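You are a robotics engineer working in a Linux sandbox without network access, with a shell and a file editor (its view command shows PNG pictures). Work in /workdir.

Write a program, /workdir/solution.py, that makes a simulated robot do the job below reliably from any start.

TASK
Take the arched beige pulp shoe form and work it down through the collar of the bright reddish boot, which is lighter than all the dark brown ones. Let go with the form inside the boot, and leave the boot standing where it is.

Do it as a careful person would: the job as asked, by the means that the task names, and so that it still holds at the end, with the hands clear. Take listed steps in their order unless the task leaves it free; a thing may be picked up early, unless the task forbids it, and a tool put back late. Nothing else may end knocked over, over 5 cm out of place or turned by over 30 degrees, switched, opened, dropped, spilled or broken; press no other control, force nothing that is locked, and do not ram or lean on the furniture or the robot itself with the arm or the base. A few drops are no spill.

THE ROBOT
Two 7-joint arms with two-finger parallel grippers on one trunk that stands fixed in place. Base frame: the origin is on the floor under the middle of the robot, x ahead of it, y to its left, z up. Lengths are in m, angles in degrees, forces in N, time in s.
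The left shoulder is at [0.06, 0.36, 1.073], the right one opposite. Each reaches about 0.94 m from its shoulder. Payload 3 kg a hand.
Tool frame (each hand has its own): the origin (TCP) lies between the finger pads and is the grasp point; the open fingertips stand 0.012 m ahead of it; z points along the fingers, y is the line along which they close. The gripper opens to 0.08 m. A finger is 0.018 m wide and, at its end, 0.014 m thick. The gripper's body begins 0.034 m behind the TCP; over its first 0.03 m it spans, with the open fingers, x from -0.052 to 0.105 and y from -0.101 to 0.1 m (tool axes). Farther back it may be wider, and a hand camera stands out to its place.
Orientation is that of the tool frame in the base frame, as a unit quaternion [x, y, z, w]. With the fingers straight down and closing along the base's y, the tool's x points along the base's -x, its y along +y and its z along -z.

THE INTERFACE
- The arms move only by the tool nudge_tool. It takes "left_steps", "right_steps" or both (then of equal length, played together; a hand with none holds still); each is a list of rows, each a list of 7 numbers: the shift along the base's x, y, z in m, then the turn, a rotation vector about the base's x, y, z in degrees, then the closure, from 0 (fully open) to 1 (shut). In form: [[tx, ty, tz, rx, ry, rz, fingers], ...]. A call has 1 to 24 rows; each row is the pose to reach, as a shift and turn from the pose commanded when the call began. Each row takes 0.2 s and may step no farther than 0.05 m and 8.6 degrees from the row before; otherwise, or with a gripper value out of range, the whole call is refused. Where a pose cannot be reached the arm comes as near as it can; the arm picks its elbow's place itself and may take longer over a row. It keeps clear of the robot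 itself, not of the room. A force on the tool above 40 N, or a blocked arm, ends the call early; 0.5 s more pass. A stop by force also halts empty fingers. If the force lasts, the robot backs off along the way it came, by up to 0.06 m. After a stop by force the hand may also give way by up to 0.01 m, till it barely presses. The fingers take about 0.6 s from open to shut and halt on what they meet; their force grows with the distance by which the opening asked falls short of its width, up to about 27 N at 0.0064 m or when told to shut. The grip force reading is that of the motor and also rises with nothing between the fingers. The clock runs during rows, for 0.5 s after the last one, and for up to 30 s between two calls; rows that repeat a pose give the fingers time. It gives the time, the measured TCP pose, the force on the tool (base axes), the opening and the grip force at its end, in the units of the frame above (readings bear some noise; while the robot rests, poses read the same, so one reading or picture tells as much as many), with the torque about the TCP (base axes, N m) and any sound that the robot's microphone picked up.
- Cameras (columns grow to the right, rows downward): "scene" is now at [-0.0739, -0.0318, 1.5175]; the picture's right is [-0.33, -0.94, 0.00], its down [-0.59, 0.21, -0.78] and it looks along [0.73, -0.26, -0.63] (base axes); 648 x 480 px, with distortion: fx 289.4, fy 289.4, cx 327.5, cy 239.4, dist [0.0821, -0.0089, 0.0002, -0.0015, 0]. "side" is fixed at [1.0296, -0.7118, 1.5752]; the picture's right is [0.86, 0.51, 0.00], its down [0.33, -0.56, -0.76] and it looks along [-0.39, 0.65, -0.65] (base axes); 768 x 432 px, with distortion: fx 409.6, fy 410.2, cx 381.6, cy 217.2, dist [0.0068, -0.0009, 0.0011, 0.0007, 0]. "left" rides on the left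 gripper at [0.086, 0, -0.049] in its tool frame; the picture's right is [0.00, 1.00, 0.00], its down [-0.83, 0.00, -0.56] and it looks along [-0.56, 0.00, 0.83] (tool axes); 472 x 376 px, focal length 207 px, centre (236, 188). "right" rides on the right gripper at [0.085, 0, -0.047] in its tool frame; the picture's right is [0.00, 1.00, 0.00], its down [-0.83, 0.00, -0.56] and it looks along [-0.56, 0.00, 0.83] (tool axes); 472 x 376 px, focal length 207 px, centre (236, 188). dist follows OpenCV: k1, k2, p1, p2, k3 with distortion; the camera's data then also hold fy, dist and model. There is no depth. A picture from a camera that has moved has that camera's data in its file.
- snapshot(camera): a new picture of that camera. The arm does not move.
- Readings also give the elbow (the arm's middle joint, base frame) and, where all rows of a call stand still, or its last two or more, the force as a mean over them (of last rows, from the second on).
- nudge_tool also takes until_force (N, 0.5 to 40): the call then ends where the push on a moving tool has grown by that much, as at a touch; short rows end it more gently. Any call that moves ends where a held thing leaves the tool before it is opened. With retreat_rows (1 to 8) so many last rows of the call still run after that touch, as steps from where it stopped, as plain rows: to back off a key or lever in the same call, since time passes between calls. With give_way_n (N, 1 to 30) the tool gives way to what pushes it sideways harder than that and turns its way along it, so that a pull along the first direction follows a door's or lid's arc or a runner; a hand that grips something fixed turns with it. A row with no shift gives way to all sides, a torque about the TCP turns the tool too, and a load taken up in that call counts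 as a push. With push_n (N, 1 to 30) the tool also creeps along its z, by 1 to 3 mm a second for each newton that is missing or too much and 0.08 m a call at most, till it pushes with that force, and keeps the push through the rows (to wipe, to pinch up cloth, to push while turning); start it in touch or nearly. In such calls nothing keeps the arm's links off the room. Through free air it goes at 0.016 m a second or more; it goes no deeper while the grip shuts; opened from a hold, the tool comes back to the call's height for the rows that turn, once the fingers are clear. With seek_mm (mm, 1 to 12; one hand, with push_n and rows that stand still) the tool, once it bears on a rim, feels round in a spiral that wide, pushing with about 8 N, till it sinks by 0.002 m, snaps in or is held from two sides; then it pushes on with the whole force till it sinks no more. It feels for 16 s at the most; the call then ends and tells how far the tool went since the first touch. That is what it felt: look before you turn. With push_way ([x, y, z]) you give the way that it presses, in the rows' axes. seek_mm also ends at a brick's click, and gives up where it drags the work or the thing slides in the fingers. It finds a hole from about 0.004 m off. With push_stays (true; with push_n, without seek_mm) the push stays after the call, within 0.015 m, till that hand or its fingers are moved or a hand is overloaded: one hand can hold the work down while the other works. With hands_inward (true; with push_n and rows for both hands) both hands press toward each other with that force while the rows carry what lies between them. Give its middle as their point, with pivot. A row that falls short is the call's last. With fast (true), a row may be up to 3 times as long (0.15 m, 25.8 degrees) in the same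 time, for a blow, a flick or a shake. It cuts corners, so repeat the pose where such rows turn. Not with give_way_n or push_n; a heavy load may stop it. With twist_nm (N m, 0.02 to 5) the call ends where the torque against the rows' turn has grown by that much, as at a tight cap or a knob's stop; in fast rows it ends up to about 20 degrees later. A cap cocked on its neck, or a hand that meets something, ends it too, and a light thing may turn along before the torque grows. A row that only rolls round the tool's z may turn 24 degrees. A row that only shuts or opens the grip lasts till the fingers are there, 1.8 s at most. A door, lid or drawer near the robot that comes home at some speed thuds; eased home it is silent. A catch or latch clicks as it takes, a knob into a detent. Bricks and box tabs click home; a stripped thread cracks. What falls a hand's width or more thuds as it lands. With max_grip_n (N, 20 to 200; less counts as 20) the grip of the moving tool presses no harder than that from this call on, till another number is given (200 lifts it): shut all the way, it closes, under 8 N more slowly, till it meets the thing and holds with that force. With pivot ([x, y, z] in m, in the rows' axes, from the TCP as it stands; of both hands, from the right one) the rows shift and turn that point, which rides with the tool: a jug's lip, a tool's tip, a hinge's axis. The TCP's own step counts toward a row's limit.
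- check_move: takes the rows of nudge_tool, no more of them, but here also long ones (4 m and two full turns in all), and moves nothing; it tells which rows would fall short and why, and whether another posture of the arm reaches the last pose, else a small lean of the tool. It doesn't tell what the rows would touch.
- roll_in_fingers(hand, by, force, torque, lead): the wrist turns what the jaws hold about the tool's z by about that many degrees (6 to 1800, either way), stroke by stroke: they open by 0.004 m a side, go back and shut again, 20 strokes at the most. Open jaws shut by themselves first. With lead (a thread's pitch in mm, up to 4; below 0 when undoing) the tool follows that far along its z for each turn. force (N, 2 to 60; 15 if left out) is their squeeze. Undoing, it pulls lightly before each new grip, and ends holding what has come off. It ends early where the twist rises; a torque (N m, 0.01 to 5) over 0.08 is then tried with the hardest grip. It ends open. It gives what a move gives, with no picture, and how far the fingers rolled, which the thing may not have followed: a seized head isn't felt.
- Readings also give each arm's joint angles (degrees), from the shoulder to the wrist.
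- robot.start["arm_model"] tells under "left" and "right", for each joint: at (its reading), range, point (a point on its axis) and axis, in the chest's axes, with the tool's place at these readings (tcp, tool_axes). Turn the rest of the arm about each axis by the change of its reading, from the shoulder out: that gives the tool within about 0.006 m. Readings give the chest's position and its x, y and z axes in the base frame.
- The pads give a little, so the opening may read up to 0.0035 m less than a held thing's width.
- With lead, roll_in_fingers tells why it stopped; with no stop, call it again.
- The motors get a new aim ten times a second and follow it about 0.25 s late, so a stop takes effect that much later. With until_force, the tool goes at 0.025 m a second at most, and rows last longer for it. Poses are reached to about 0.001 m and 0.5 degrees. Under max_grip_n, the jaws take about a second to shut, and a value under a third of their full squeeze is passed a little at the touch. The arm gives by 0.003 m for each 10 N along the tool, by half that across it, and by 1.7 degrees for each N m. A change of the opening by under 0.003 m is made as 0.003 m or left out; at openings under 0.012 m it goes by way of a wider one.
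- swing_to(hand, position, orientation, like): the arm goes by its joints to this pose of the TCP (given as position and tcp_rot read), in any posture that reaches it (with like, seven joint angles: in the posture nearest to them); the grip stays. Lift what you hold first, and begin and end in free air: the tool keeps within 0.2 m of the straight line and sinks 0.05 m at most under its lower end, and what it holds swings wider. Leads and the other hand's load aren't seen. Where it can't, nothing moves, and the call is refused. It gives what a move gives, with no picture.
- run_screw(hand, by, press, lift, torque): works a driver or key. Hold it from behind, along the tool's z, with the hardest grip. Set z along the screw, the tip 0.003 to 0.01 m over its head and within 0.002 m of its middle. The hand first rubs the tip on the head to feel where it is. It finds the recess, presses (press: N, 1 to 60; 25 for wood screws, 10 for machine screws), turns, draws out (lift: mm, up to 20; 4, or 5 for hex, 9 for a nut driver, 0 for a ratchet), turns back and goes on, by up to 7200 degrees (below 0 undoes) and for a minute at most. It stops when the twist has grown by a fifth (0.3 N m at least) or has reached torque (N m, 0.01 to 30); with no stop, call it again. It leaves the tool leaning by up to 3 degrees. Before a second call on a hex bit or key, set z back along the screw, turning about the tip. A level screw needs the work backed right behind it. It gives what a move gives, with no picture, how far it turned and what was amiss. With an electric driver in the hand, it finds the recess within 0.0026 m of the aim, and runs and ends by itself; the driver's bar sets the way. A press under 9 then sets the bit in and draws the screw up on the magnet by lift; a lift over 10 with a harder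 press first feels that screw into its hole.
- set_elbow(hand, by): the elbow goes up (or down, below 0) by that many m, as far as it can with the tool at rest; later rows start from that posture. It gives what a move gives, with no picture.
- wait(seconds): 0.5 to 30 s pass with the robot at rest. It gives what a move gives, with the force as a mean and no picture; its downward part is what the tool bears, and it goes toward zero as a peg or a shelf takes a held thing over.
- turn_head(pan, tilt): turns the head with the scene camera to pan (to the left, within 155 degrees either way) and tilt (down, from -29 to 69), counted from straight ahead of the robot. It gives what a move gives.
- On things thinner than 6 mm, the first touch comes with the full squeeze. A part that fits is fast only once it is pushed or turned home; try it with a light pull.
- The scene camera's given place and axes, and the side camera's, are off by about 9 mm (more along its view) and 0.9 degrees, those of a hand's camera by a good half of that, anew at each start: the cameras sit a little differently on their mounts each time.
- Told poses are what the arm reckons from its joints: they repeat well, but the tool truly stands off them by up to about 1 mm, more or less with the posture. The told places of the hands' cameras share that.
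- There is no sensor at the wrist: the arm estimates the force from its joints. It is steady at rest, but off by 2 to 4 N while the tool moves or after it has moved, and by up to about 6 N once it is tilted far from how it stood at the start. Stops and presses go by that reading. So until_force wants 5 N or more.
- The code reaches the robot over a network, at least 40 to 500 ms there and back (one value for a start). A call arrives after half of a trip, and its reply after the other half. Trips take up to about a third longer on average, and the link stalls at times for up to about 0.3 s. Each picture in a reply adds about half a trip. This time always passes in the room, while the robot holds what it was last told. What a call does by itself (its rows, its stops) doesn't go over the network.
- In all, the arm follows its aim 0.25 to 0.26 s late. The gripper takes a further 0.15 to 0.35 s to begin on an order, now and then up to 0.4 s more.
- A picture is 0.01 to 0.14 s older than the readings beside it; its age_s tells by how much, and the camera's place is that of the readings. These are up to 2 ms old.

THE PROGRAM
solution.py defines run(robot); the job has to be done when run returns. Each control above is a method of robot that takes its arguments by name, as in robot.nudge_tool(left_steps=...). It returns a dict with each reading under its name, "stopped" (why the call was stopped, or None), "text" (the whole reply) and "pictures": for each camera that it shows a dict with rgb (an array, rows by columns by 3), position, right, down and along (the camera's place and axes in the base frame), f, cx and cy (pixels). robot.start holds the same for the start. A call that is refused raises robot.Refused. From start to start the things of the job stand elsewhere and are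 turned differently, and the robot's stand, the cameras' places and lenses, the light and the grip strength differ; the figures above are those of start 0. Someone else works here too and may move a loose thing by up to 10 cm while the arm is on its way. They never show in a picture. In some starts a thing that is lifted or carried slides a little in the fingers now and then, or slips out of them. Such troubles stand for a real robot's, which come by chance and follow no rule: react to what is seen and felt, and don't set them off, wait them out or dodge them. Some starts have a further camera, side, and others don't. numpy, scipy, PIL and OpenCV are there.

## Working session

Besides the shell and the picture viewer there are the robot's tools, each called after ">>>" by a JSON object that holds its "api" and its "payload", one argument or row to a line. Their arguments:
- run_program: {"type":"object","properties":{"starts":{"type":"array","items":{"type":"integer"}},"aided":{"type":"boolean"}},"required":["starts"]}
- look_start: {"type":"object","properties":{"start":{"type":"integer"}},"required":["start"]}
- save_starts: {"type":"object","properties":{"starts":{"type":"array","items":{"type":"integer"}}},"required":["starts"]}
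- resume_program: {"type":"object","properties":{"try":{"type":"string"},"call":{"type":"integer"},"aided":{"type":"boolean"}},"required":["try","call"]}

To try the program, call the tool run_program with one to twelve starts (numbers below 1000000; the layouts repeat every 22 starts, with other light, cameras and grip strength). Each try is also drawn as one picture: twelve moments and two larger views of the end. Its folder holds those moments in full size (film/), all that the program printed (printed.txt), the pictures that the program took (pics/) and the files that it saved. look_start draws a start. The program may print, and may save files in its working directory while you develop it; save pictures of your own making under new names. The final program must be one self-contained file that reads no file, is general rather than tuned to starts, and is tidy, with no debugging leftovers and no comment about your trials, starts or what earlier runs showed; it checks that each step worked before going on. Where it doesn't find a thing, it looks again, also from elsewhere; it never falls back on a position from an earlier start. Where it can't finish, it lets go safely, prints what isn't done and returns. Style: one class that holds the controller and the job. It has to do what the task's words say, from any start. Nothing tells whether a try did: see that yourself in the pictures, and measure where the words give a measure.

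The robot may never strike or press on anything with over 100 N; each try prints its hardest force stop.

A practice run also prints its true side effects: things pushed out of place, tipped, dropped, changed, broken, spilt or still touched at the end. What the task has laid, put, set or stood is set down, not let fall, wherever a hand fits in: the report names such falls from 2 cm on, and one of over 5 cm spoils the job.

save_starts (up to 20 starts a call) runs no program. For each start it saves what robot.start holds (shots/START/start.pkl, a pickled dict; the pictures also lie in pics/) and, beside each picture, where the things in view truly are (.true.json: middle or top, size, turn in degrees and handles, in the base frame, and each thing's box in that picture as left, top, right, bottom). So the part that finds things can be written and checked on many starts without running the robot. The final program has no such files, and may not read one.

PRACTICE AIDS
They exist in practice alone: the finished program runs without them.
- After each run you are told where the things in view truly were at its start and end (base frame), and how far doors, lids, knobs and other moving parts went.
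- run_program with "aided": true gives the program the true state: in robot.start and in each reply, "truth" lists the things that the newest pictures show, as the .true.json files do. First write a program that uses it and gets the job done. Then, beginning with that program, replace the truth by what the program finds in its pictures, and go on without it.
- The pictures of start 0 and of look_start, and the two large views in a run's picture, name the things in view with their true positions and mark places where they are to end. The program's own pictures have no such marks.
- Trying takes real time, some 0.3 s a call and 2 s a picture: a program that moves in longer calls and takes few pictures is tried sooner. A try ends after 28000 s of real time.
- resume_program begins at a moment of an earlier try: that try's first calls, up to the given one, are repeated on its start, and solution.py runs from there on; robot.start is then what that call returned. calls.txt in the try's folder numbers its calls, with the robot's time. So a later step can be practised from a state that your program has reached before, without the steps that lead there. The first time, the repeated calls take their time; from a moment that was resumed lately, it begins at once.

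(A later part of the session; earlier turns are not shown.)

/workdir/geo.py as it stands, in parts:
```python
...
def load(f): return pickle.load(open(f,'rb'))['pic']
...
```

```bash
cd /workdir; ls; cat aided.py
```

```text
aided.py
boot_model.npz
clear.py
common.py
feas.py
fitboot.py
fitform.py
fitform2.py
fitlib.py
form_model.npz
geo.py
kin.py
mont.py
pics
runs
sdf.npy
shots
solution.py
start0
stats.py
import pickle
import numpy as np
from scipy.spatial.transform import Rotation


def turn(axis, degrees):
    pose = np.eye(4)
    pose[:3, :3] = Rotation.from_euler(axis, degrees, degrees=True).as_matrix()
    return pose


def shift(x, y, z):
    pose = np.eye(4)
    pose[:3, 3] = x, y, z
    return pose


def apply(pose, points):
    return np.asarray(points) @ pose[:3, :3].T + pose[:3, 3]


def rotvec(matrix):
    return Rotation.from_matrix(matrix[:3, :3]).as_rotvec()


def heading(vector):
    return np.degrees(np.arctan2(vector[1], vector[0]))


def nearest_turn(angle, to):
    return to + (angle - to + 180) % 360 - 180


def upright_tool(position, twist, lean=(0, 0, 0)):
    pose = turn('z', twist) @ turn('x', 180)
    pose[:3, :3] = Rotation.from_rotvec(lean).as_matrix() @ pose[:3, :3]
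    pose[:3, 3] = position
    return pose


def twist_and_lean(pose):
    axis = np.cross([0, 0, -1], pose[:3, 2])
    lean = axis / max(np.linalg.norm(axis), 1e-9) * np.arccos(np.clip(-pose[2, 2], -1, 1))
    return heading(Rotation.from_rotvec(-lean).apply(pose[:3, 0])), lean


PINCH = np.array([-0.0705, 0, 0.0835])
COLLAR = np.array([-0.0675, 0, 0.168])
SIDE = {'left': 1, 'right': -1}


class Job:
    def __init__(self, robot):
        self.robot = robot
        self.state = robot.start
        self.closure = {'left': 0.0, 'right': 0.0}
        self.n = 0
        self.truth = {t['name']: t for t in robot.start['truth']}

    def tool(self, hand):
        pose = shift(*self.state[hand + '_position'])
        pose[:3, :3] = Rotation.from_quat(self.state[hand + '_tcp_rot']).as_matrix()
        return pose

    def shoulder(self, hand):
        return np.add(self.robot.start['chest position'], self.robot.start['arm_model'][hand]['point'][0])

    def wrist(self, hand, pose):
        return apply(pose, [0, 0, -0.207]) - self.shoulder(hand)

    def spare_reach(self, hand, pose):
        wrist = self.wrist(hand, pose)
        along = wrist @ pose[:3, 2]
        return 0.719 - np.hypot(along, np.sqrt(wrist @ wrist - along ** 2) - 0.088)

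    def wound_twist(self, hand, pose, joint=None):
        joint = -45 if joint is None else joint
        middle = heading(self.wrist(hand, pose)) + 180 + SIDE[hand] * joint
        twist = nearest_turn(twist_and_lean(pose)[0], middle)
        return twist, twist - middle

    def swing(self, hand, start, end, joint=None, step=45):
        a, b = self.wound_twist(hand, start, joint)[0], self.wound_twist(hand, end)[0]
        la, lb = twist_and_lean(start)[1], twist_and_lean(end)[1]
        count = int(abs(b - a) // step) + 1
        return [upright_tool(start[:3, 3] + t * (end[:3, 3] - start[:3, 3]), a + t * (b - a), la + t * (lb - la))
                for t in np.linspace(0, 1, count + 1)[1:]]

    def rows(self, hand, poses):
        now = self.tool(hand)
        return [[*map(float, pose[:3, 3] - now[:3, 3]), *map(float, np.degrees(rotvec(pose[:3, :3] @ now[:3, :3].T))),
                 float(self.closure[hand])] for pose in poses]

    def move(self, hand, poses, step=0.04, angle=8.0, **options):
        path = [self.tool(hand)]
        for end in poses:
            start = path[-1]
            delta, spin = end[:3, 3] - start[:3, 3], rotvec(end[:3, :3] @ start[:3, :3].T)
            count = int(max(np.linalg.norm(delta) / step, np.degrees(np.linalg.norm(spin)) / angle)) + 1
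            for t in np.linspace(0, 1, count + 1)[1:]:
                pose = shift(*(start[:3, 3] + t * delta))
                pose[:3, :3] = Rotation.from_rotvec(t * spin).as_matrix() @ start[:3, :3]
                path.append(pose)
        for first in range(1, len(path), 20):
            part = path[first:first + 20]
            self.state = self.robot.nudge_tool(**{hand + '_steps': self.rows(hand, part)}, **options)
            miss = np.linalg.inv(part[-1]) @ self.tool(hand)
            if self.state['stopped'] or np.linalg.norm(miss[:3, 3]) > 0.005 or np.linalg.norm(rotvec(miss)) > 0.04:
                print('MISS', self.state['stopped'], miss[:3, 3], np.degrees(rotvec(miss)), [l for l in self.state['text'].split('\n') if 'reach' in l or 'sound' in l], self.state[hand+'_joint angles'])
                return False
        return True

    def travel(self, hand, pose, **options):
        return self.move(hand, self.swing(hand, self.tool(hand), pose, self.state[hand + '_joint angles'][6], 20), **options)

    def grip(self, hand, closure, rows=4):
        self.closure[hand] = closure
        self.move(hand, [self.tool(hand)] * rows)

    def look(self, hand, name):
        reply = self.robot.snapshot(camera=hand)
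        pickle.dump(dict(pic=reply['pictures'][hand], st={k: v for k, v in reply.items() if k != 'pictures'}, state={k: v for k, v in self.state.items() if k != 'pictures'}), open(f'v_{self.n:02d}_{name}.pkl', 'wb'))
        self.n += 1
        moved = False
        for t in reply['truth']:
            old = self.truth.get(t['name'])
            self.truth[t['name']] = t
        print(name, self.state['clock'], self.state[hand + '_finger_gap'], self.state[hand + '_joint angles'], [(t['centre'], t['yaw'], t['tilt']) for t in reply['truth'] if t['name'] in ('pulp shoe form', 'reddish left boot')])

    @property
    def boot(self):
        t = self.truth['reddish left boot']
        return shift(*t['centre']) @ turn('z', t['yaw']) @ shift(0, 0.0016, -0.099)

    @property
    def form(self):
        t = self.truth['pulp shoe form']
        return shift(*t['centre']) @ turn('z', t['yaw'] + .3) @ shift(0, 0.0016, -0.049)

    def viewpoint(self, hand, target, around, elevation, distance):
        azimuth = heading(self.shoulder(hand) - target) + around
        pose = shift(*target) @ turn('z', azimuth) @ turn('y', -elevation) @ shift(distance, 0, 0) @ turn('y', 55.8) @ turn('x', 180) @ shift(-0.086, 0, 0.048)
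        inward = self.shoulder(hand) - pose[:3, 3]
        inward[2] = 0
        while self.spare_reach(hand, pose) < 0.02:
            pose[:3, 3] += 0.01 * inward / np.linalg.norm(inward)
        return pose

    @staticmethod
    def pinch(side, roll):
        return shift(*PINCH) @ turn('y', -45) @ turn('z', 90 * side) @ turn('x', 180) @ turn('y', roll)

    @staticmethod
    def way_in(entry):
        def sliding(length, pitch):
            return shift(-0.075, 0, 0.166) @ turn('y', pitch) @ shift(-length, 0, -0.003)

        def hanging(x, z, pitch):
            return shift(x, 0, z) @ turn('y', pitch) @ shift(*-PINCH)
        first = sliding(0.080, entry)
        return [shift(0, 0, 0.045) @ first, shift(0, 0, 0.020) @ first, first, sliding(0.040, entry), sliding(0.005, (entry + 58) / 2), sliding(-0.022, 58),
                hanging(-0.028, 0.230, 57), hanging(-0.030, 0.212, 53), hanging(-0.035, 0.195, 45), hanging(-0.035, 0.179, 38)]

    def plan(self, hand):
        options = []
        for side in (-1, 1):
            for roll in range(-30, 31, 5):
                for entry in (50, 60, 70):
                    grasp = self.pinch(side, roll)
                    at = self.form @ grasp
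                    way = [self.boot @ pose @ grasp for pose in self.way_in(entry)]
                    poses = [at, shift(0, 0, .04) @ at] + way
                    spare = min(self.spare_reach(hand, pose) for pose in poses)
                    wound = max(abs(self.wound_twist(hand, pose)[1]) for pose in poses)
                    if spare > 0.002:
                        cost = (roll / 15) ** 2 + (entry - 60) ** 2 / 200 + 0.04 / spare + max(0, wound - 140) / 10
                        options.append((cost, side, roll, entry, spare, wound, at, way))
        for cost, side, roll, entry, spare, wound, at, way in sorted(options, key=lambda o: o[0])[:15]:
            near = at @ shift(0, 0, -0.05)
            up = shift(0, 0, .04) @ at
            poses = self.swing(hand, self.tool(hand), shift(0, 0, .1) @ near, self.state[hand + '_joint angles'][6], 60) + [near, at, up] + self.swing(hand, up, way[0], None, 60) + way[2:]
            reply = self.robot.check_move(**{hand + '_steps': self.rows(hand, poses)})
            print('plan', round(cost, 1), side, roll, entry, round(spare, 3), round(wound), len(poses), reply['text'])
            if 'would fall short' not in reply['text']:
                return self.pinch(side, roll), entry

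    def run(self):
        hand = 'right'
        print(self.truth['pulp shoe form']['centre'], self.truth['reddish left boot']['centre'])
        self.travel('left', upright_tool((0.48, 0.48, 1.22), 160))
        self.look('left', 'park')
        for around, elevation in ((75, 60), (0, 35), (-75, 60)):
            self.travel(hand, self.viewpoint(hand, apply(self.boot, [-0.04, 0, 0.13]), around, elevation, 0.27))
            self.look(hand, 'boot')
        for attempt in range(2):
            self.closure[hand] = 0
            self.move(hand, [shift(0, 0, max(0, 1.08 - self.tool(hand)[2, 3])) @ self.tool(hand)])
            self.travel(hand, self.viewpoint(hand, apply(self.form, [0, 0, 0.04]), 0, 45, 0.3))
            self.look(hand, 'form')
            if self.truth['pulp shoe form']['tilt'] > 15:
                return print('form lies over')
            plan = self.plan(hand)
            if plan is None:
                return print('no plan')
            grasp, entry = plan
            self.travel(hand, shift(0, 0, .1) @ self.form @ grasp @ shift(0, 0, -0.05))
            self.look(hand, 'formhigh')
            self.closure[hand] = 0.55
            self.move(hand, [self.form @ grasp @ shift(0, 0, -0.05)])
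            self.look(hand, 'formnear')
            self.move(hand, [self.form @ grasp @ shift(0, 0, -0.04), self.form @ grasp], step=0.012)
            self.grip(hand, 1)
            self.look(hand, 'shut')
            ok = self.move(hand, [shift(0, 0, .04) @ self.tool(hand)], step=0.01)
            self.look(hand, 'lifted')
            if ok:
                start = self.tool(hand)
                way = self.swing(hand, start, self.boot @ self.way_in(entry)[0] @ grasp, self.state[hand + '_joint angles'][6], 10)
                end = way[-1]
                a = shift(0, 0, end[2, 3] - start[2, 3]) @ start
                a = start.copy(); a[:3, 3] = start[:3, 3] * .8 + end[:3, 3] * .2; a[2, 3] = end[2, 3] - .05
                ok = self.move(hand, [a] + self.swing(hand, a, end, self.state[hand + '_joint angles'][6], 20), step=.03)
                self.look(hand, 'over')
            if ok:
                break
            self.state = self.robot.wait(seconds=1.5)
            self.look(hand, 'lost')
            self.look('left', 'lost')
        else:
            return
        self.move(hand, [self.boot @ self.way_in(entry)[0] @ grasp], step=.02)
        for a, b in ((1, 2), (2, 4), (4, 7), (7, 10)):
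            ok = self.move(hand, [self.boot @ pose @ grasp for pose in self.way_in(entry)[a:b]], step=.005, angle=3, until_force=7)
            self.look(hand, f'in{b}')
            if not ok:
                break
        self.closure[hand] = 0.82
        self.move(hand, [shift(*(self.boot[:3, 0] * -.004)) @ self.tool(hand)] * 5)
        self.look(hand, 'open')
        down = self.boot @ shift(-0.075, 0, 0.168) @ turn('y', 50) @ shift(*-PINCH) @ grasp
        self.move(hand, [down], step=.005, angle=2, until_force=7)
        self.look(hand, 'down')
        self.move(hand, [shift(0, 0, .04) @ self.tool(hand)], step=.01)
        self.closure[hand] = 0
        self.move(hand, [shift(0, 0, .04) @ self.tool(hand)], step=.02)
        self.look(hand, 'up')
        self.travel(hand, self.viewpoint(hand, apply(self.boot, COLLAR), 0, 65, 0.2))
        self.look(hand, 'end')
        t = self.truth['pulp shoe form']
        print('RESULT', (apply(np.linalg.inv(self.boot), t['centre']) * 1e3).round(), t['tilt'], t['foot_top_z'])


def run(robot):
    Job(robot).run()
```

```bash
cd /workdir; cat fitlib.py; cat geo.py; cat common.py; nproc; free -g; python3 -c "import cv2,scipy,numpy;print(cv2.__version__,scipy.__version__,numpy.__version__)"
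```

```text
from geo import *
from scipy.interpolate import CubicSpline
from scipy.spatial import cKDTree
from scipy.optimize import least_squares
from scipy.ndimage import map_coordinates, gaussian_filter
def corrected(p,e):
    """e: shift (m, cam axes), rotvec (cam axes)"""
    C=np.column_stack([p['right'],p['down'],p['along']]); q=dict(p)
    q['position']=p['position']+C@e[:3]
    C=C@Rot.from_rotvec(e[3:6]).as_matrix()
    q['right'],q['down'],q['along']=C.T
    return q
def outline(p,grids,S=3,stride=6):
    """returns (idx of vertex, normal, offset)"""
    H,W=p['rgb'].shape[:2]
    uvs=[project(p,g) for g in grids]
    m=np.zeros((H*S,W*S),np.uint8)
    for uv in uvs:
        q=np.round((uv*S-.5)*16).astype(np.int32)
        quads=np.stack([q[:-1,:-1],q[1:,:-1],q[1:,1:],q[:-1,1:]],2).reshape(-1,4,2)
        for k in quads: cv2.fillConvexPoly(m,k,1,8,4)
    cs,_=cv2.findContours(m,cv2.RETR_EXTERNAL,cv2.CHAIN_APPROX_NONE)
    c=max(cs,key=len)[:,0].astype(float)
    from scipy.ndimage import gaussian_filter1d
    c=gaussian_filter1d(c,3,axis=0,mode='wrap')
    t=np.roll(c,-4,0)-np.roll(c,4,0); n=np.stack([-t[:,1],t[:,0]],1); n/=np.linalg.norm(n,axis=1)[:,None]+1e-9
    c=(c+.5)/S
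    c,n=c[::stride],n[::stride]
    allv=np.concatenate([u.reshape(-1,2) for u in uvs])
    _,i=cKDTree(allv).query(c)
    off=((c-allv[i])*n).sum(1)
    ok=(c[:,0]>3)&(c[:,0]<W-3)&(c[:,1]>3)&(c[:,1]<H-3)
    return i[ok],n[ok],off[ok],c[ok],m
def sample(im,pts):
    pts=pts.astype(np.float32)
    return cv2.remap(im,pts[...,0]-.5,pts[...,1]-.5,cv2.INTER_LINEAR,borderMode=cv2.BORDER_REPLICATE)
def find_edges(score,rgb,c,n,R):
    t=np.arange(-R-3,R+3.01,.5)
    pts=c[:,None]+t[None,:,None]*n[:,None]
    s=sample(score,pts); col=sample(rgb,pts)
    k=6
    cs=np.cumsum(np.pad(s,((0,0),(1,0))),1)
    j=np.arange(k,len(t)-k)
    step=((cs[:,j]-cs[:,j-k])-(cs[:,j+k+1]-cs[:,j+1]))/k
    b=(step*np.exp(-.5*(t[j]/(1.5*R))**2)).argmax(1); r=np.arange(len(c)); q=step[r,b]; b=j[b]
    ci=(col[r,b-4]+col[r,b-5])/2; co=(col[r,b+4]+col[r,b+5])/2; d=ci-co
    w=b[:,None]+np.arange(-4,5)
    a=np.clip(((col[r[:,None],w]-co[:,None])*d[:,None]).sum(-1)/((d*d).sum(-1)[:,None]+1e-6),0,1)
    pos=t[b]-2.25+a.sum(1)*.5
    return pos,q
import numpy as np, pickle, cv2
from scipy.spatial.transform import Rotation as Rot
def load(f): return pickle.load(open(f,'rb'))['pic']
def project(p,X):
    X=np.asarray(X,float); d=X-p['position']
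    z=d@p['along']; x=(d@p['right'])/z; y=(d@p['down'])/z
    if 'dist' in p:
        k1,k2,p1,p2,k3=p['dist']; r2=x*x+y*y; k=1+k1*r2+k2*r2**2+k3*r2**3
        x,y=x*k+2*p1*x*y+p2*(r2+2*x*x), y*k+p1*(r2+2*y*y)+2*p2*x*y
    return np.stack([p['cx']+p['f']*x,p['cy']+p.get('fy',p['f'])*y],-1)
def ortho(p,o,ex,ey,xr,yr,res=0.0004,gamma=1,grid=0.02):
    xs=np.arange(xr[0],xr[1],res); ys=np.arange(yr[1],yr[0],-res)
    X=np.array(o)+xs[None,:,None]*np.array(ex)+ys[:,None,None]*np.array(ey)
    uv=project(p,X).astype(np.float32)
    im=cv2.remap(p['rgb'][:,:,::-1].copy(),uv[...,0]-.5,uv[...,1]-.5,cv2.INTER_CUBIC)
    im=(255*(im/255.)**gamma).astype(np.uint8)
    ov=im.copy()
    for x in np.arange(np.ceil(xr[0]/grid)*grid,xr[1],grid):
        u=int((x-xr[0])/res); cv2.line(ov,(u,0),(u,im.shape[0]),(0,255,255),1); cv2.putText(im,f'{x*1000:.0f}',(u+2,12),0,.4,(0,255,255))
    for y in np.arange(np.ceil(yr[0]/grid)*grid,yr[1],grid):
        v=int((yr[1]-y)/res); cv2.line(ov,(0,v),(im.shape[1],v),(0,255,255),1); cv2.putText(im,f'{y*1000:.0f}',(2,v-2),0,.4,(0,255,255))
    return cv2.addWeighted(im,.75,ov,.25,0)
import numpy as np, pickle, cv2
from scipy.spatial.transform import Rotation as Rot, Slerp

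DOWN = Rot.from_quat([0,1,0,0])
class Ctl:
    def __init__(s, robot):
        s.r = robot; s.st = robot.start; s.n=0
        s.cmd = {h:(np.array(s.st[h+'_position']), Rot.from_quat(s.st[h+'_tcp_rot'])) for h in ('left','right')}
        s.grip = {h: (0.0 if s.st[h+'_finger_gap']>0.075 else 1.0) for h in ('left','right')}
        s.log=[]
    def pose(s,h):
        return np.array(s.st[h+'_position']), Rot.from_quat(s.st[h+'_tcp_rot'])
    def rows(s,h,way,step=0.04,turn=7.5,grip=None):
        p0,r0 = s.cmd[h]; out=[]; p,r=p0,r0
        g = s.grip[h] if grip is None else grip
        for q,rq in way:
            q=np.array(q,float)
            dr=(rq*r.inv()).as_rotvec()
            n=max(1,int(np.ceil(max(np.linalg.norm(q-p)/step, np.degrees(np.linalg.norm(dr))/turn))))
            for k in range(1,n+1):
                out.append((p+(q-p)*k/n, Rot.from_rotvec(dr*k/n)*r, g))
            p,r=q,rq
        return out
    def go(s,h,way,step=0.04,turn=7.5,grip=None,**kw):
        rows=s.rows(h,way,step,turn,grip)
        if grip is not None: s.grip[h]=grip
        for i in range(0,len(rows),20):
            p0,r0=s.cmd[h]
            part=rows[i:i+20]
            st=[[*map(float,p-p0),*map(float,np.degrees((r*r0.inv()).as_rotvec())),float(g)] for p,r,g in part]
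            s.st=s.r.nudge_tool(**{h+'_steps':st},**kw)
            s.cmd[h]=part[-1][:2]
            pm,rm=s.pose(h)
            if s.st['stopped']:
                print('STOP',s.st['stopped']); s.cmd[h]=(pm,rm); return False
            if 'out of reach' in s.st['text']:
                print([l for l in s.st['text'].split('\n') if 'out of reach' in l]); s.cmd[h]=(pm,rm); return False
        e=np.linalg.norm(pm-s.cmd[h][0]); a=np.degrees((rm*s.cmd[h][1].inv()).magnitude())
        if e>0.004 or a>2: print('short',h,e,a)
        return True
    def snap(s,cam,name=None):
        st=s.r.snapshot(camera=cam)
        p=st['pictures'][cam]
        pickle.dump(dict(pic=p,st={k:v for k,v in st.items() if k!='pictures'}),open(f'v_{name or s.n}.pkl','wb')); s.n+=1
        return p
def cam_pose(target, dist, az, el, roll=0):
    """tool pose that has the hand camera look at target from azimuth az (deg, where camera stands), elevation el"""
    az,el=np.radians([az,el])
    d=np.array([np.cos(az)*np.cos(el),np.sin(az)*np.cos(el),np.sin(el)])
    along=-d
    up=np.array([-np.cos(az)*np.sin(el),-np.sin(az)*np.sin(el),np.cos(el)])
    down=up
    down=Rot.from_rotvec(along*np.radians(roll)).apply(down)
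    right=np.cross(down,along)
    C=np.column_stack([right,down,along])
    T=np.column_stack([[0,1,0],[-.827,0,-.5622],[-.5622,0,.827]])
    R=Rot.from_matrix(C@T.T)
    return np.array(target)+d*dist-R.apply([0.0855,0,-0.048]),R
2
               total        used        free      shared  buff/cache   available
Mem:               3           0           3           0           0           3
Swap:              0           0           0
4.12.0 1.16.1 2.3.5
```

```bash
cd /workdir; cat fitform2.py; cat fitboot.py; cat clear.py; ls runs; ls runs/008_start0
```

```text
from fitlib import *
import glob
files=sorted(glob.glob('runs/004_start1/v_form*')+glob.glob('runs/003_start1/v_form*'))
pics=[load(f) for f in files]
def score(p):
    f=cv2.GaussianBlur(p['rgb'].astype(np.float32),(0,0),.6)+4; R,G,B=f.transpose(2,0,1)
    a=np.log(R/B); b=np.log(R/G)
    return (np.clip((a-0.02)/.1,0,1)*np.clip((0.17-b)/.05,0,1)*np.clip((b+.05)/.04,0,1)).astype(np.float32)
for p in pics: p['s']=score(p); p['f32']=p['rgb'].astype(np.float32)
NU=8
G=np.array([[-25,-15,-3,15,38,60,73,80],[-78,-62,-40,-10,25,56,74,82],[34,34,33,31,29.5,27.5,23,15],[96,79,64,52,44,37,26,11],[2,2,2,3,4,5,5,5],[.5,.55,.6,.7,.8,.8,.8,.8],[.92]*8]).T
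G[:,:5]/=1000; G[:,5:]/=30
def surf(G):
    xb,xr,w,h,zb,p,e=CubicSpline(np.arange(NU),G,bc_type='natural')(np.linspace(0,NU-1,57)).T[:,:,None]
    t=np.linspace(-1,1,61); th=np.pi/2*np.sin(t*np.pi/2)*.5+np.pi/2*t*.5
    s=np.clip(np.cos(th),0,1)**(e*30)
    return np.stack([xb+(xr-xb)*s**(p*30),w*np.sign(th)*np.abs(np.sin(th))**(e*30),zb+(h-zb)*s],-1)
def world(S,q):
    return S@(Rot.from_euler('z',np.radians(-2)+q[0])*Rot.from_euler('x',q[1])).as_matrix().T+[0.762,0.186+q[2],0.815]
x=np.r_[G.ravel(),np.zeros(9)]; G0=G.copy()
for it,R in enumerate([10,8,6,5,4,3,3,3]):
    Sx=world(surf(x[:-9].reshape(G.shape)),x[-9:-6]); obs=[]
    for p in pics:
        i,n,off,c,m=outline(corrected(p,x[-6:]),[Sx])
        pos,q=find_edges(p['s'],p['f32'],c,n,R); ok=q>.4
        obs.append((i[ok],n[ok],(c+n*(pos-off)[:,None])[ok],c))
    def res(x):
        g=x[:-9].reshape(G.shape); W=world(surf(g),x[-9:-6]).reshape(-1,3); r=[]
        for p,(i,n,tg,_) in zip(pics,obs): r.append(((project(corrected(p,x[-6:]),W[i])-tg)*n).sum(1))
        d=g-G0
        r+= [d.ravel()*80,np.diff(d,2,0).ravel()*300,np.diff(g[:,5:],1,0).ravel()*500,x[-6:-3]*200,x[-3:]*100]
        return np.concatenate(r)
    s=least_squares(res,x,loss='soft_l1',f_scale=.5,max_nfev=8,x_scale=.001); x=s.x
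    N=sum(len(o[0]) for o in obs); print(it,N,np.median(np.abs(s.fun[:N])),(x[-9:]*[57.3,57.3,1e3,1e3,1e3,1e3,57.3,57.3,57.3]).round(2))
g=x[:-9].reshape(G.shape); S=surf(g); np.savez('form_model.npz',G=g,S=S,e=x[-6:],q=x[-9:-6])
np.set_printoptions(linewidth=200,suppress=True); print((g*[1e3,1e3,1e3,1e3,1e3,30,30]).round(2)); print((S[::2,30]*1000).round(1)[:14,[0,2]].T); print(S.reshape(-1,3).min(0),S.reshape(-1,3).max(0))
ims=[]
for p,o in list(zip(pics,obs))[7:]:
    im=cv2.resize(p['rgb'][:,:,::-1],None,fx=2,fy=2,interpolation=cv2.INTER_CUBIC)
    for c in o[3]: cv2.circle(im,tuple((c*2-.5).round().astype(int)),0,(0,0,255))
    for c in o[2]: cv2.circle(im,tuple((c*2-.5).round().astype(int)),0,(0,255,0))
    ims.append(im[190:570,272:672][::-1,::-1])
cv2.imwrite('pics/a.png',np.vstack([np.hstack(ims[r:r+5]) for r in range(0,20,5)]))
from fitlib import *
import glob
files=sorted(glob.glob('runs/005_start1/v_boot*')+glob.glob('runs/003_start1/v_boot*'))
pics=[load(f) for f in files]
def score(p):
    f=cv2.GaussianBlur(p['rgb'].astype(np.float32),(0,0),.6)+4; R,G,B=f.transpose(2,0,1)
    red=np.clip((np.log(R/G)-.08)/.15,0,1); dark=np.clip((75-f.max(2))/30,0,1)
    return np.maximum(red,dark).astype(np.float32)
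for p in pics: p['s']=score(p); p['f32']=p['rgb'].astype(np.float32)
# z, back, front, half width, egg, y, lean
G=np.array([[0,-128,100,42,.15,0,0],[12,-131,130,45,.15,0,0],[26,-131,134,45,.15,0,0],[42,-133,130,43,.12,0,0],[56,-134,112,41,.08,0,0],[68,-133,70,40,.04,0,0],[80,-131,36,39,0,0,0],[98,-128,10,37,0,0,0],[120,-127,-1,36,0,0,0],[145,-127,-6,36.5,0,0,0],[168,-130,-7,37.5,0,0,0]],float)
G=np.c_[G,[.8,.8,.8,.8,.82,.85,.9,.95,1,1,1]]
SC=np.array([1e3,1e3,1e3,1e3,30,1e3,1e3,30]); G/=SC
NU=len(G); Z=G[:,0].copy()
from scipy.interpolate import PchipInterpolator
def surf(G,top):
    G=G.copy(); G[:-1,0]=Z[:-1]
    z,xb,xf,w,egg,y0,y1,e=CubicSpline(np.arange(NU),G,bc_type='natural')(np.linspace(0,NU-1,61)).T[:,:,None]
    ph=np.linspace(0,2*np.pi,121); c=np.sign(np.cos(ph))*np.abs(np.cos(ph))**(e*30); s=np.sign(np.sin(ph))*np.abs(np.sin(ph))**(e*30)
    k=np.clip((z-.12)/(z[-1]-.12),0,1)
    return np.stack([(xb+xf)/2+(xf-xb)/2*c, w*s*(1+egg*30*c)+y0+y1*c, z+k*(top[0]*c+top[1]*c*c)],-1)
def world(S,q):
    return S@Rot.from_euler('z',np.radians(87)+q[0]).as_matrix().T+[0.659,-0.206,0.76]
x=np.r_[G.ravel(),.002,.004,np.zeros(7)]; G0=G.copy()
for it,R in enumerate([8,6,5,4,3,3,3,3]):
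    Sx=world(surf(x[:-9].reshape(G.shape),x[-9:-7]),x[-7:-6]); obs=[]
    for p in pics:
        pc=corrected(p,x[-6:])
        i,n,off,c,m=outline(pc,[Sx])
        pos,q=find_edges(p['s'],p['f32'],c,n,R); ok=(q>.5)&(c[:,1]<250)
        V=surf(x[:-9].reshape(G.shape),x[-9:-7]).reshape(-1,3)[i]
        ok&=~((V[:,0]<-.118)&(V[:,2]>.135))
        obs.append((i[ok],n[ok],(c+n*(pos-off)[:,None])[ok],c))
    def res(x):
        g=x[:-9].reshape(G.shape); W=world(surf(g,x[-9:-7]),x[-7:-6]).reshape(-1,3); r=[]
        for p,(i,n,tg,_) in zip(pics,obs): r.append(((project(corrected(p,x[-6:]),W[i])-tg)*n).sum(1))
        d=g-G0
        r+= [d.ravel()*60,np.diff(d,2,0).ravel()*200,np.diff(d[:,4:],1,0).ravel()*800,g[-4:,4]*3000,g[-4:,6]*3000,x[-6:-3]*200,x[-3:]*100,x[-7:-6]*100]
        return np.concatenate(r)
    s=least_squares(res,x,loss='soft_l1',f_scale=.5,max_nfev=8,x_scale=.001); x=s.x
    N=sum(len(o[0]) for o in obs); print(it,N,np.median(np.abs(s.fun[:N])),(x[-9:]*[1e3,1e3,57.3,1e3,1e3,1e3,57.3,57.3,57.3]).round(2))
g=x[:-9].reshape(G.shape); g[:-1,0]=Z[:-1]; S=surf(g,x[-9:-7]); np.savez('boot_model.npz',G=g,S=S,e=x[-6:],top=x[-9:-7])
np.set_printoptions(linewidth=200,suppress=True); print((g*SC).round(2)); print(S.reshape(-1,3).min(0),S.reshape(-1,3).max(0))
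ims=[]
for p,o in list(zip(pics,obs))[7:]:
    im=cv2.resize(p['rgb'][:,:,::-1],None,fx=2,fy=2,interpolation=cv2.INTER_CUBIC)
    for c in o[3]: cv2.circle(im,tuple((c*2-.5).round().astype(int)),0,(0,0,255))
    for c in o[2]: cv2.circle(im,tuple((c*2-.5).round().astype(int)),0,(0,255,0))
    for c in project(corrected(p,x[-6:]),world(S[-1],x[-7:-6])): cv2.circle(im,tuple((c*2-.5).round().astype(int)),0,(0,255,255))
    ims.append(im[190:570,272:672][::-1,::-1])
cv2.imwrite('pics/a.png',np.vstack([np.hstack(ims[r:r+5]) for r in range(0,20,5)]))
import numpy as np
from scipy.spatial import cKDTree
from scipy.ndimage import zoom, map_coordinates
import os
B=np.load('boot_model.npz')['S']*1000; F=np.load('form_model.npz')['S']*1000
B[...,1]-=1.7
if not os.path.exists('sdf.npy'):
    Bd=zoom(B,(4,3,1),order=1)
    N=np.cross(np.gradient(Bd,axis=1),np.gradient(Bd,axis=0)); N/=np.linalg.norm(N,axis=2)[...,None]+1e-9
    P=Bd.reshape(-1,3); N=N.reshape(-1,3); T=cKDTree(P)
    g=np.stack(np.meshgrid(np.arange(-170,150,2.),np.arange(-60,61,2.),np.arange(0,220,2.),indexing='ij'),-1)
    d,i=T.query(g.reshape(-1,3)); s=-((g.reshape(-1,3)-P[i])*N[i]).sum(1)
    top=i>=len(P)-Bd.shape[1]
    sd=np.where(top&(g.reshape(-1,3)[:,2]>P[i,2]),np.where(s>0,d,g.reshape(-1,3)[:,2]-P[i,2]),np.sign(s)*d)
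    np.save('sdf.npy',sd.reshape(g.shape[:3]))
SD=np.load('sdf.npy')
def sdf(X): return map_coordinates(SD,((X-[-170,-60,0])/2).reshape(-1,3).T,order=1,mode='nearest').reshape(X.shape[:-1])-2.3
GP=np.array([-70.,0,83.5])
FP=F[::2,::2].reshape(-1,3)
def placed(ph,x,z,pts=FP):
    c,s=np.cos(np.radians(ph)),np.sin(np.radians(ph)); d=pts-GP
    return np.stack([x+c*d[:,0]+s*d[:,2],d[:,1],z-s*d[:,0]+c*d[:,2]],1)
if __name__=='__main__':
    print('z   '+''.join(f'{p:>22}' for p in range(10,75,10)))
    for z in range(340,139,-10):
        row=f'{z} '
        for ph in range(10,75,10):
            xs=np.arange(-190,10,2); c=np.array([sdf(placed(ph,x,z)).min() for x in xs]); k=c.argmax(); ok=xs[c>0]
            toe=placed(ph,0,z)[:,2].min()
            row+=f' |{min(c[k],9.9):4.1f}@{xs[k]:4d} '+(f'{ok.min():4d}:{ok.max():4d}' if len(ok) else ' '*9)+('*' if toe<26 else ' ')
        print(row)
003_start1
004_start1
005_start1
006_start1
007_start1
008_start0
008_start10
008_start11
008_start2
008_start3
008_start4
008_start5
008_start6
008_start7
008_start8
008_start9
calls.txt
film
film.png
pics
printed.txt
solution.py
v_00_park.pkl
v_01_boot.pkl
v_02_boot.pkl
v_03_boot.pkl
v_04_form.pkl
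v_05_formhigh.pkl
v_06_formnear.pkl
v_07_shut.pkl
v_08_lifted.pkl
v_09_over.pkl
v_10_in2.pkl
v_11_in4.pkl
v_12_in7.pkl
v_13_in10.pkl
v_14_open.pkl
v_15_down.pkl
v_16_up.pkl
v_17_end.pkl
```

View /workdir/start0/pics/000_scene.png

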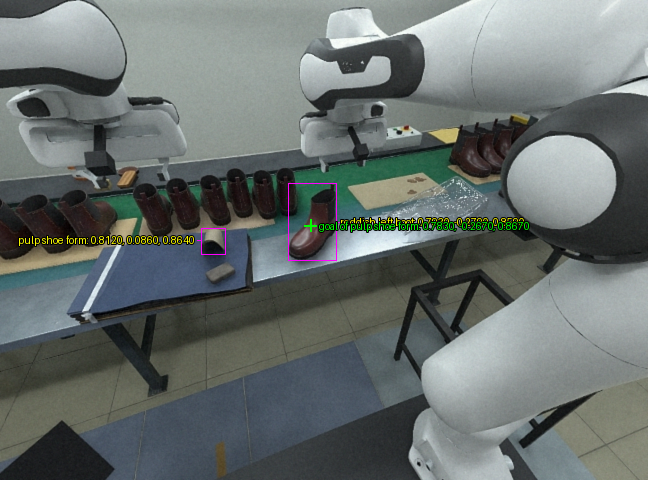

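```bash
cd /workdir; cat > sheet.py <<'E'
import sys,pickle,glob,cv2,numpy as np
out,cols,sc=sys.argv[1],int(sys.argv[2]),float(sys.argv[3]); ims=[]
for f in sys.argv[4:]:
    d=pickle.load(open(f,'rb')); im=d['pic']['rgb'][::-1,::-1,::-1].copy()
    im=cv2.resize(im,None,fx=sc,fy=sc,interpolation=cv2.INTER_AREA if sc<1 else cv2.INTER_CUBIC)
    cv2.putText(im,f.split('runs/')[-1].replace('.pkl',''),(3,12),0,.4,(0,255,255)); ims.append(im)
while len(ims)%cols: ims.append(ims[0]*0)
cv2.imwrite(out,np.vstack([np.hstack(ims[i:i+cols]) for i in range(0,len(ims),cols)]))
E
python3 sheet.py pics/a.png 4 1 runs/008_start0/v_0[1-9]*.pkl runs/008_start0/v_1[0-2]*.pkl
```

```text
(no output)
```

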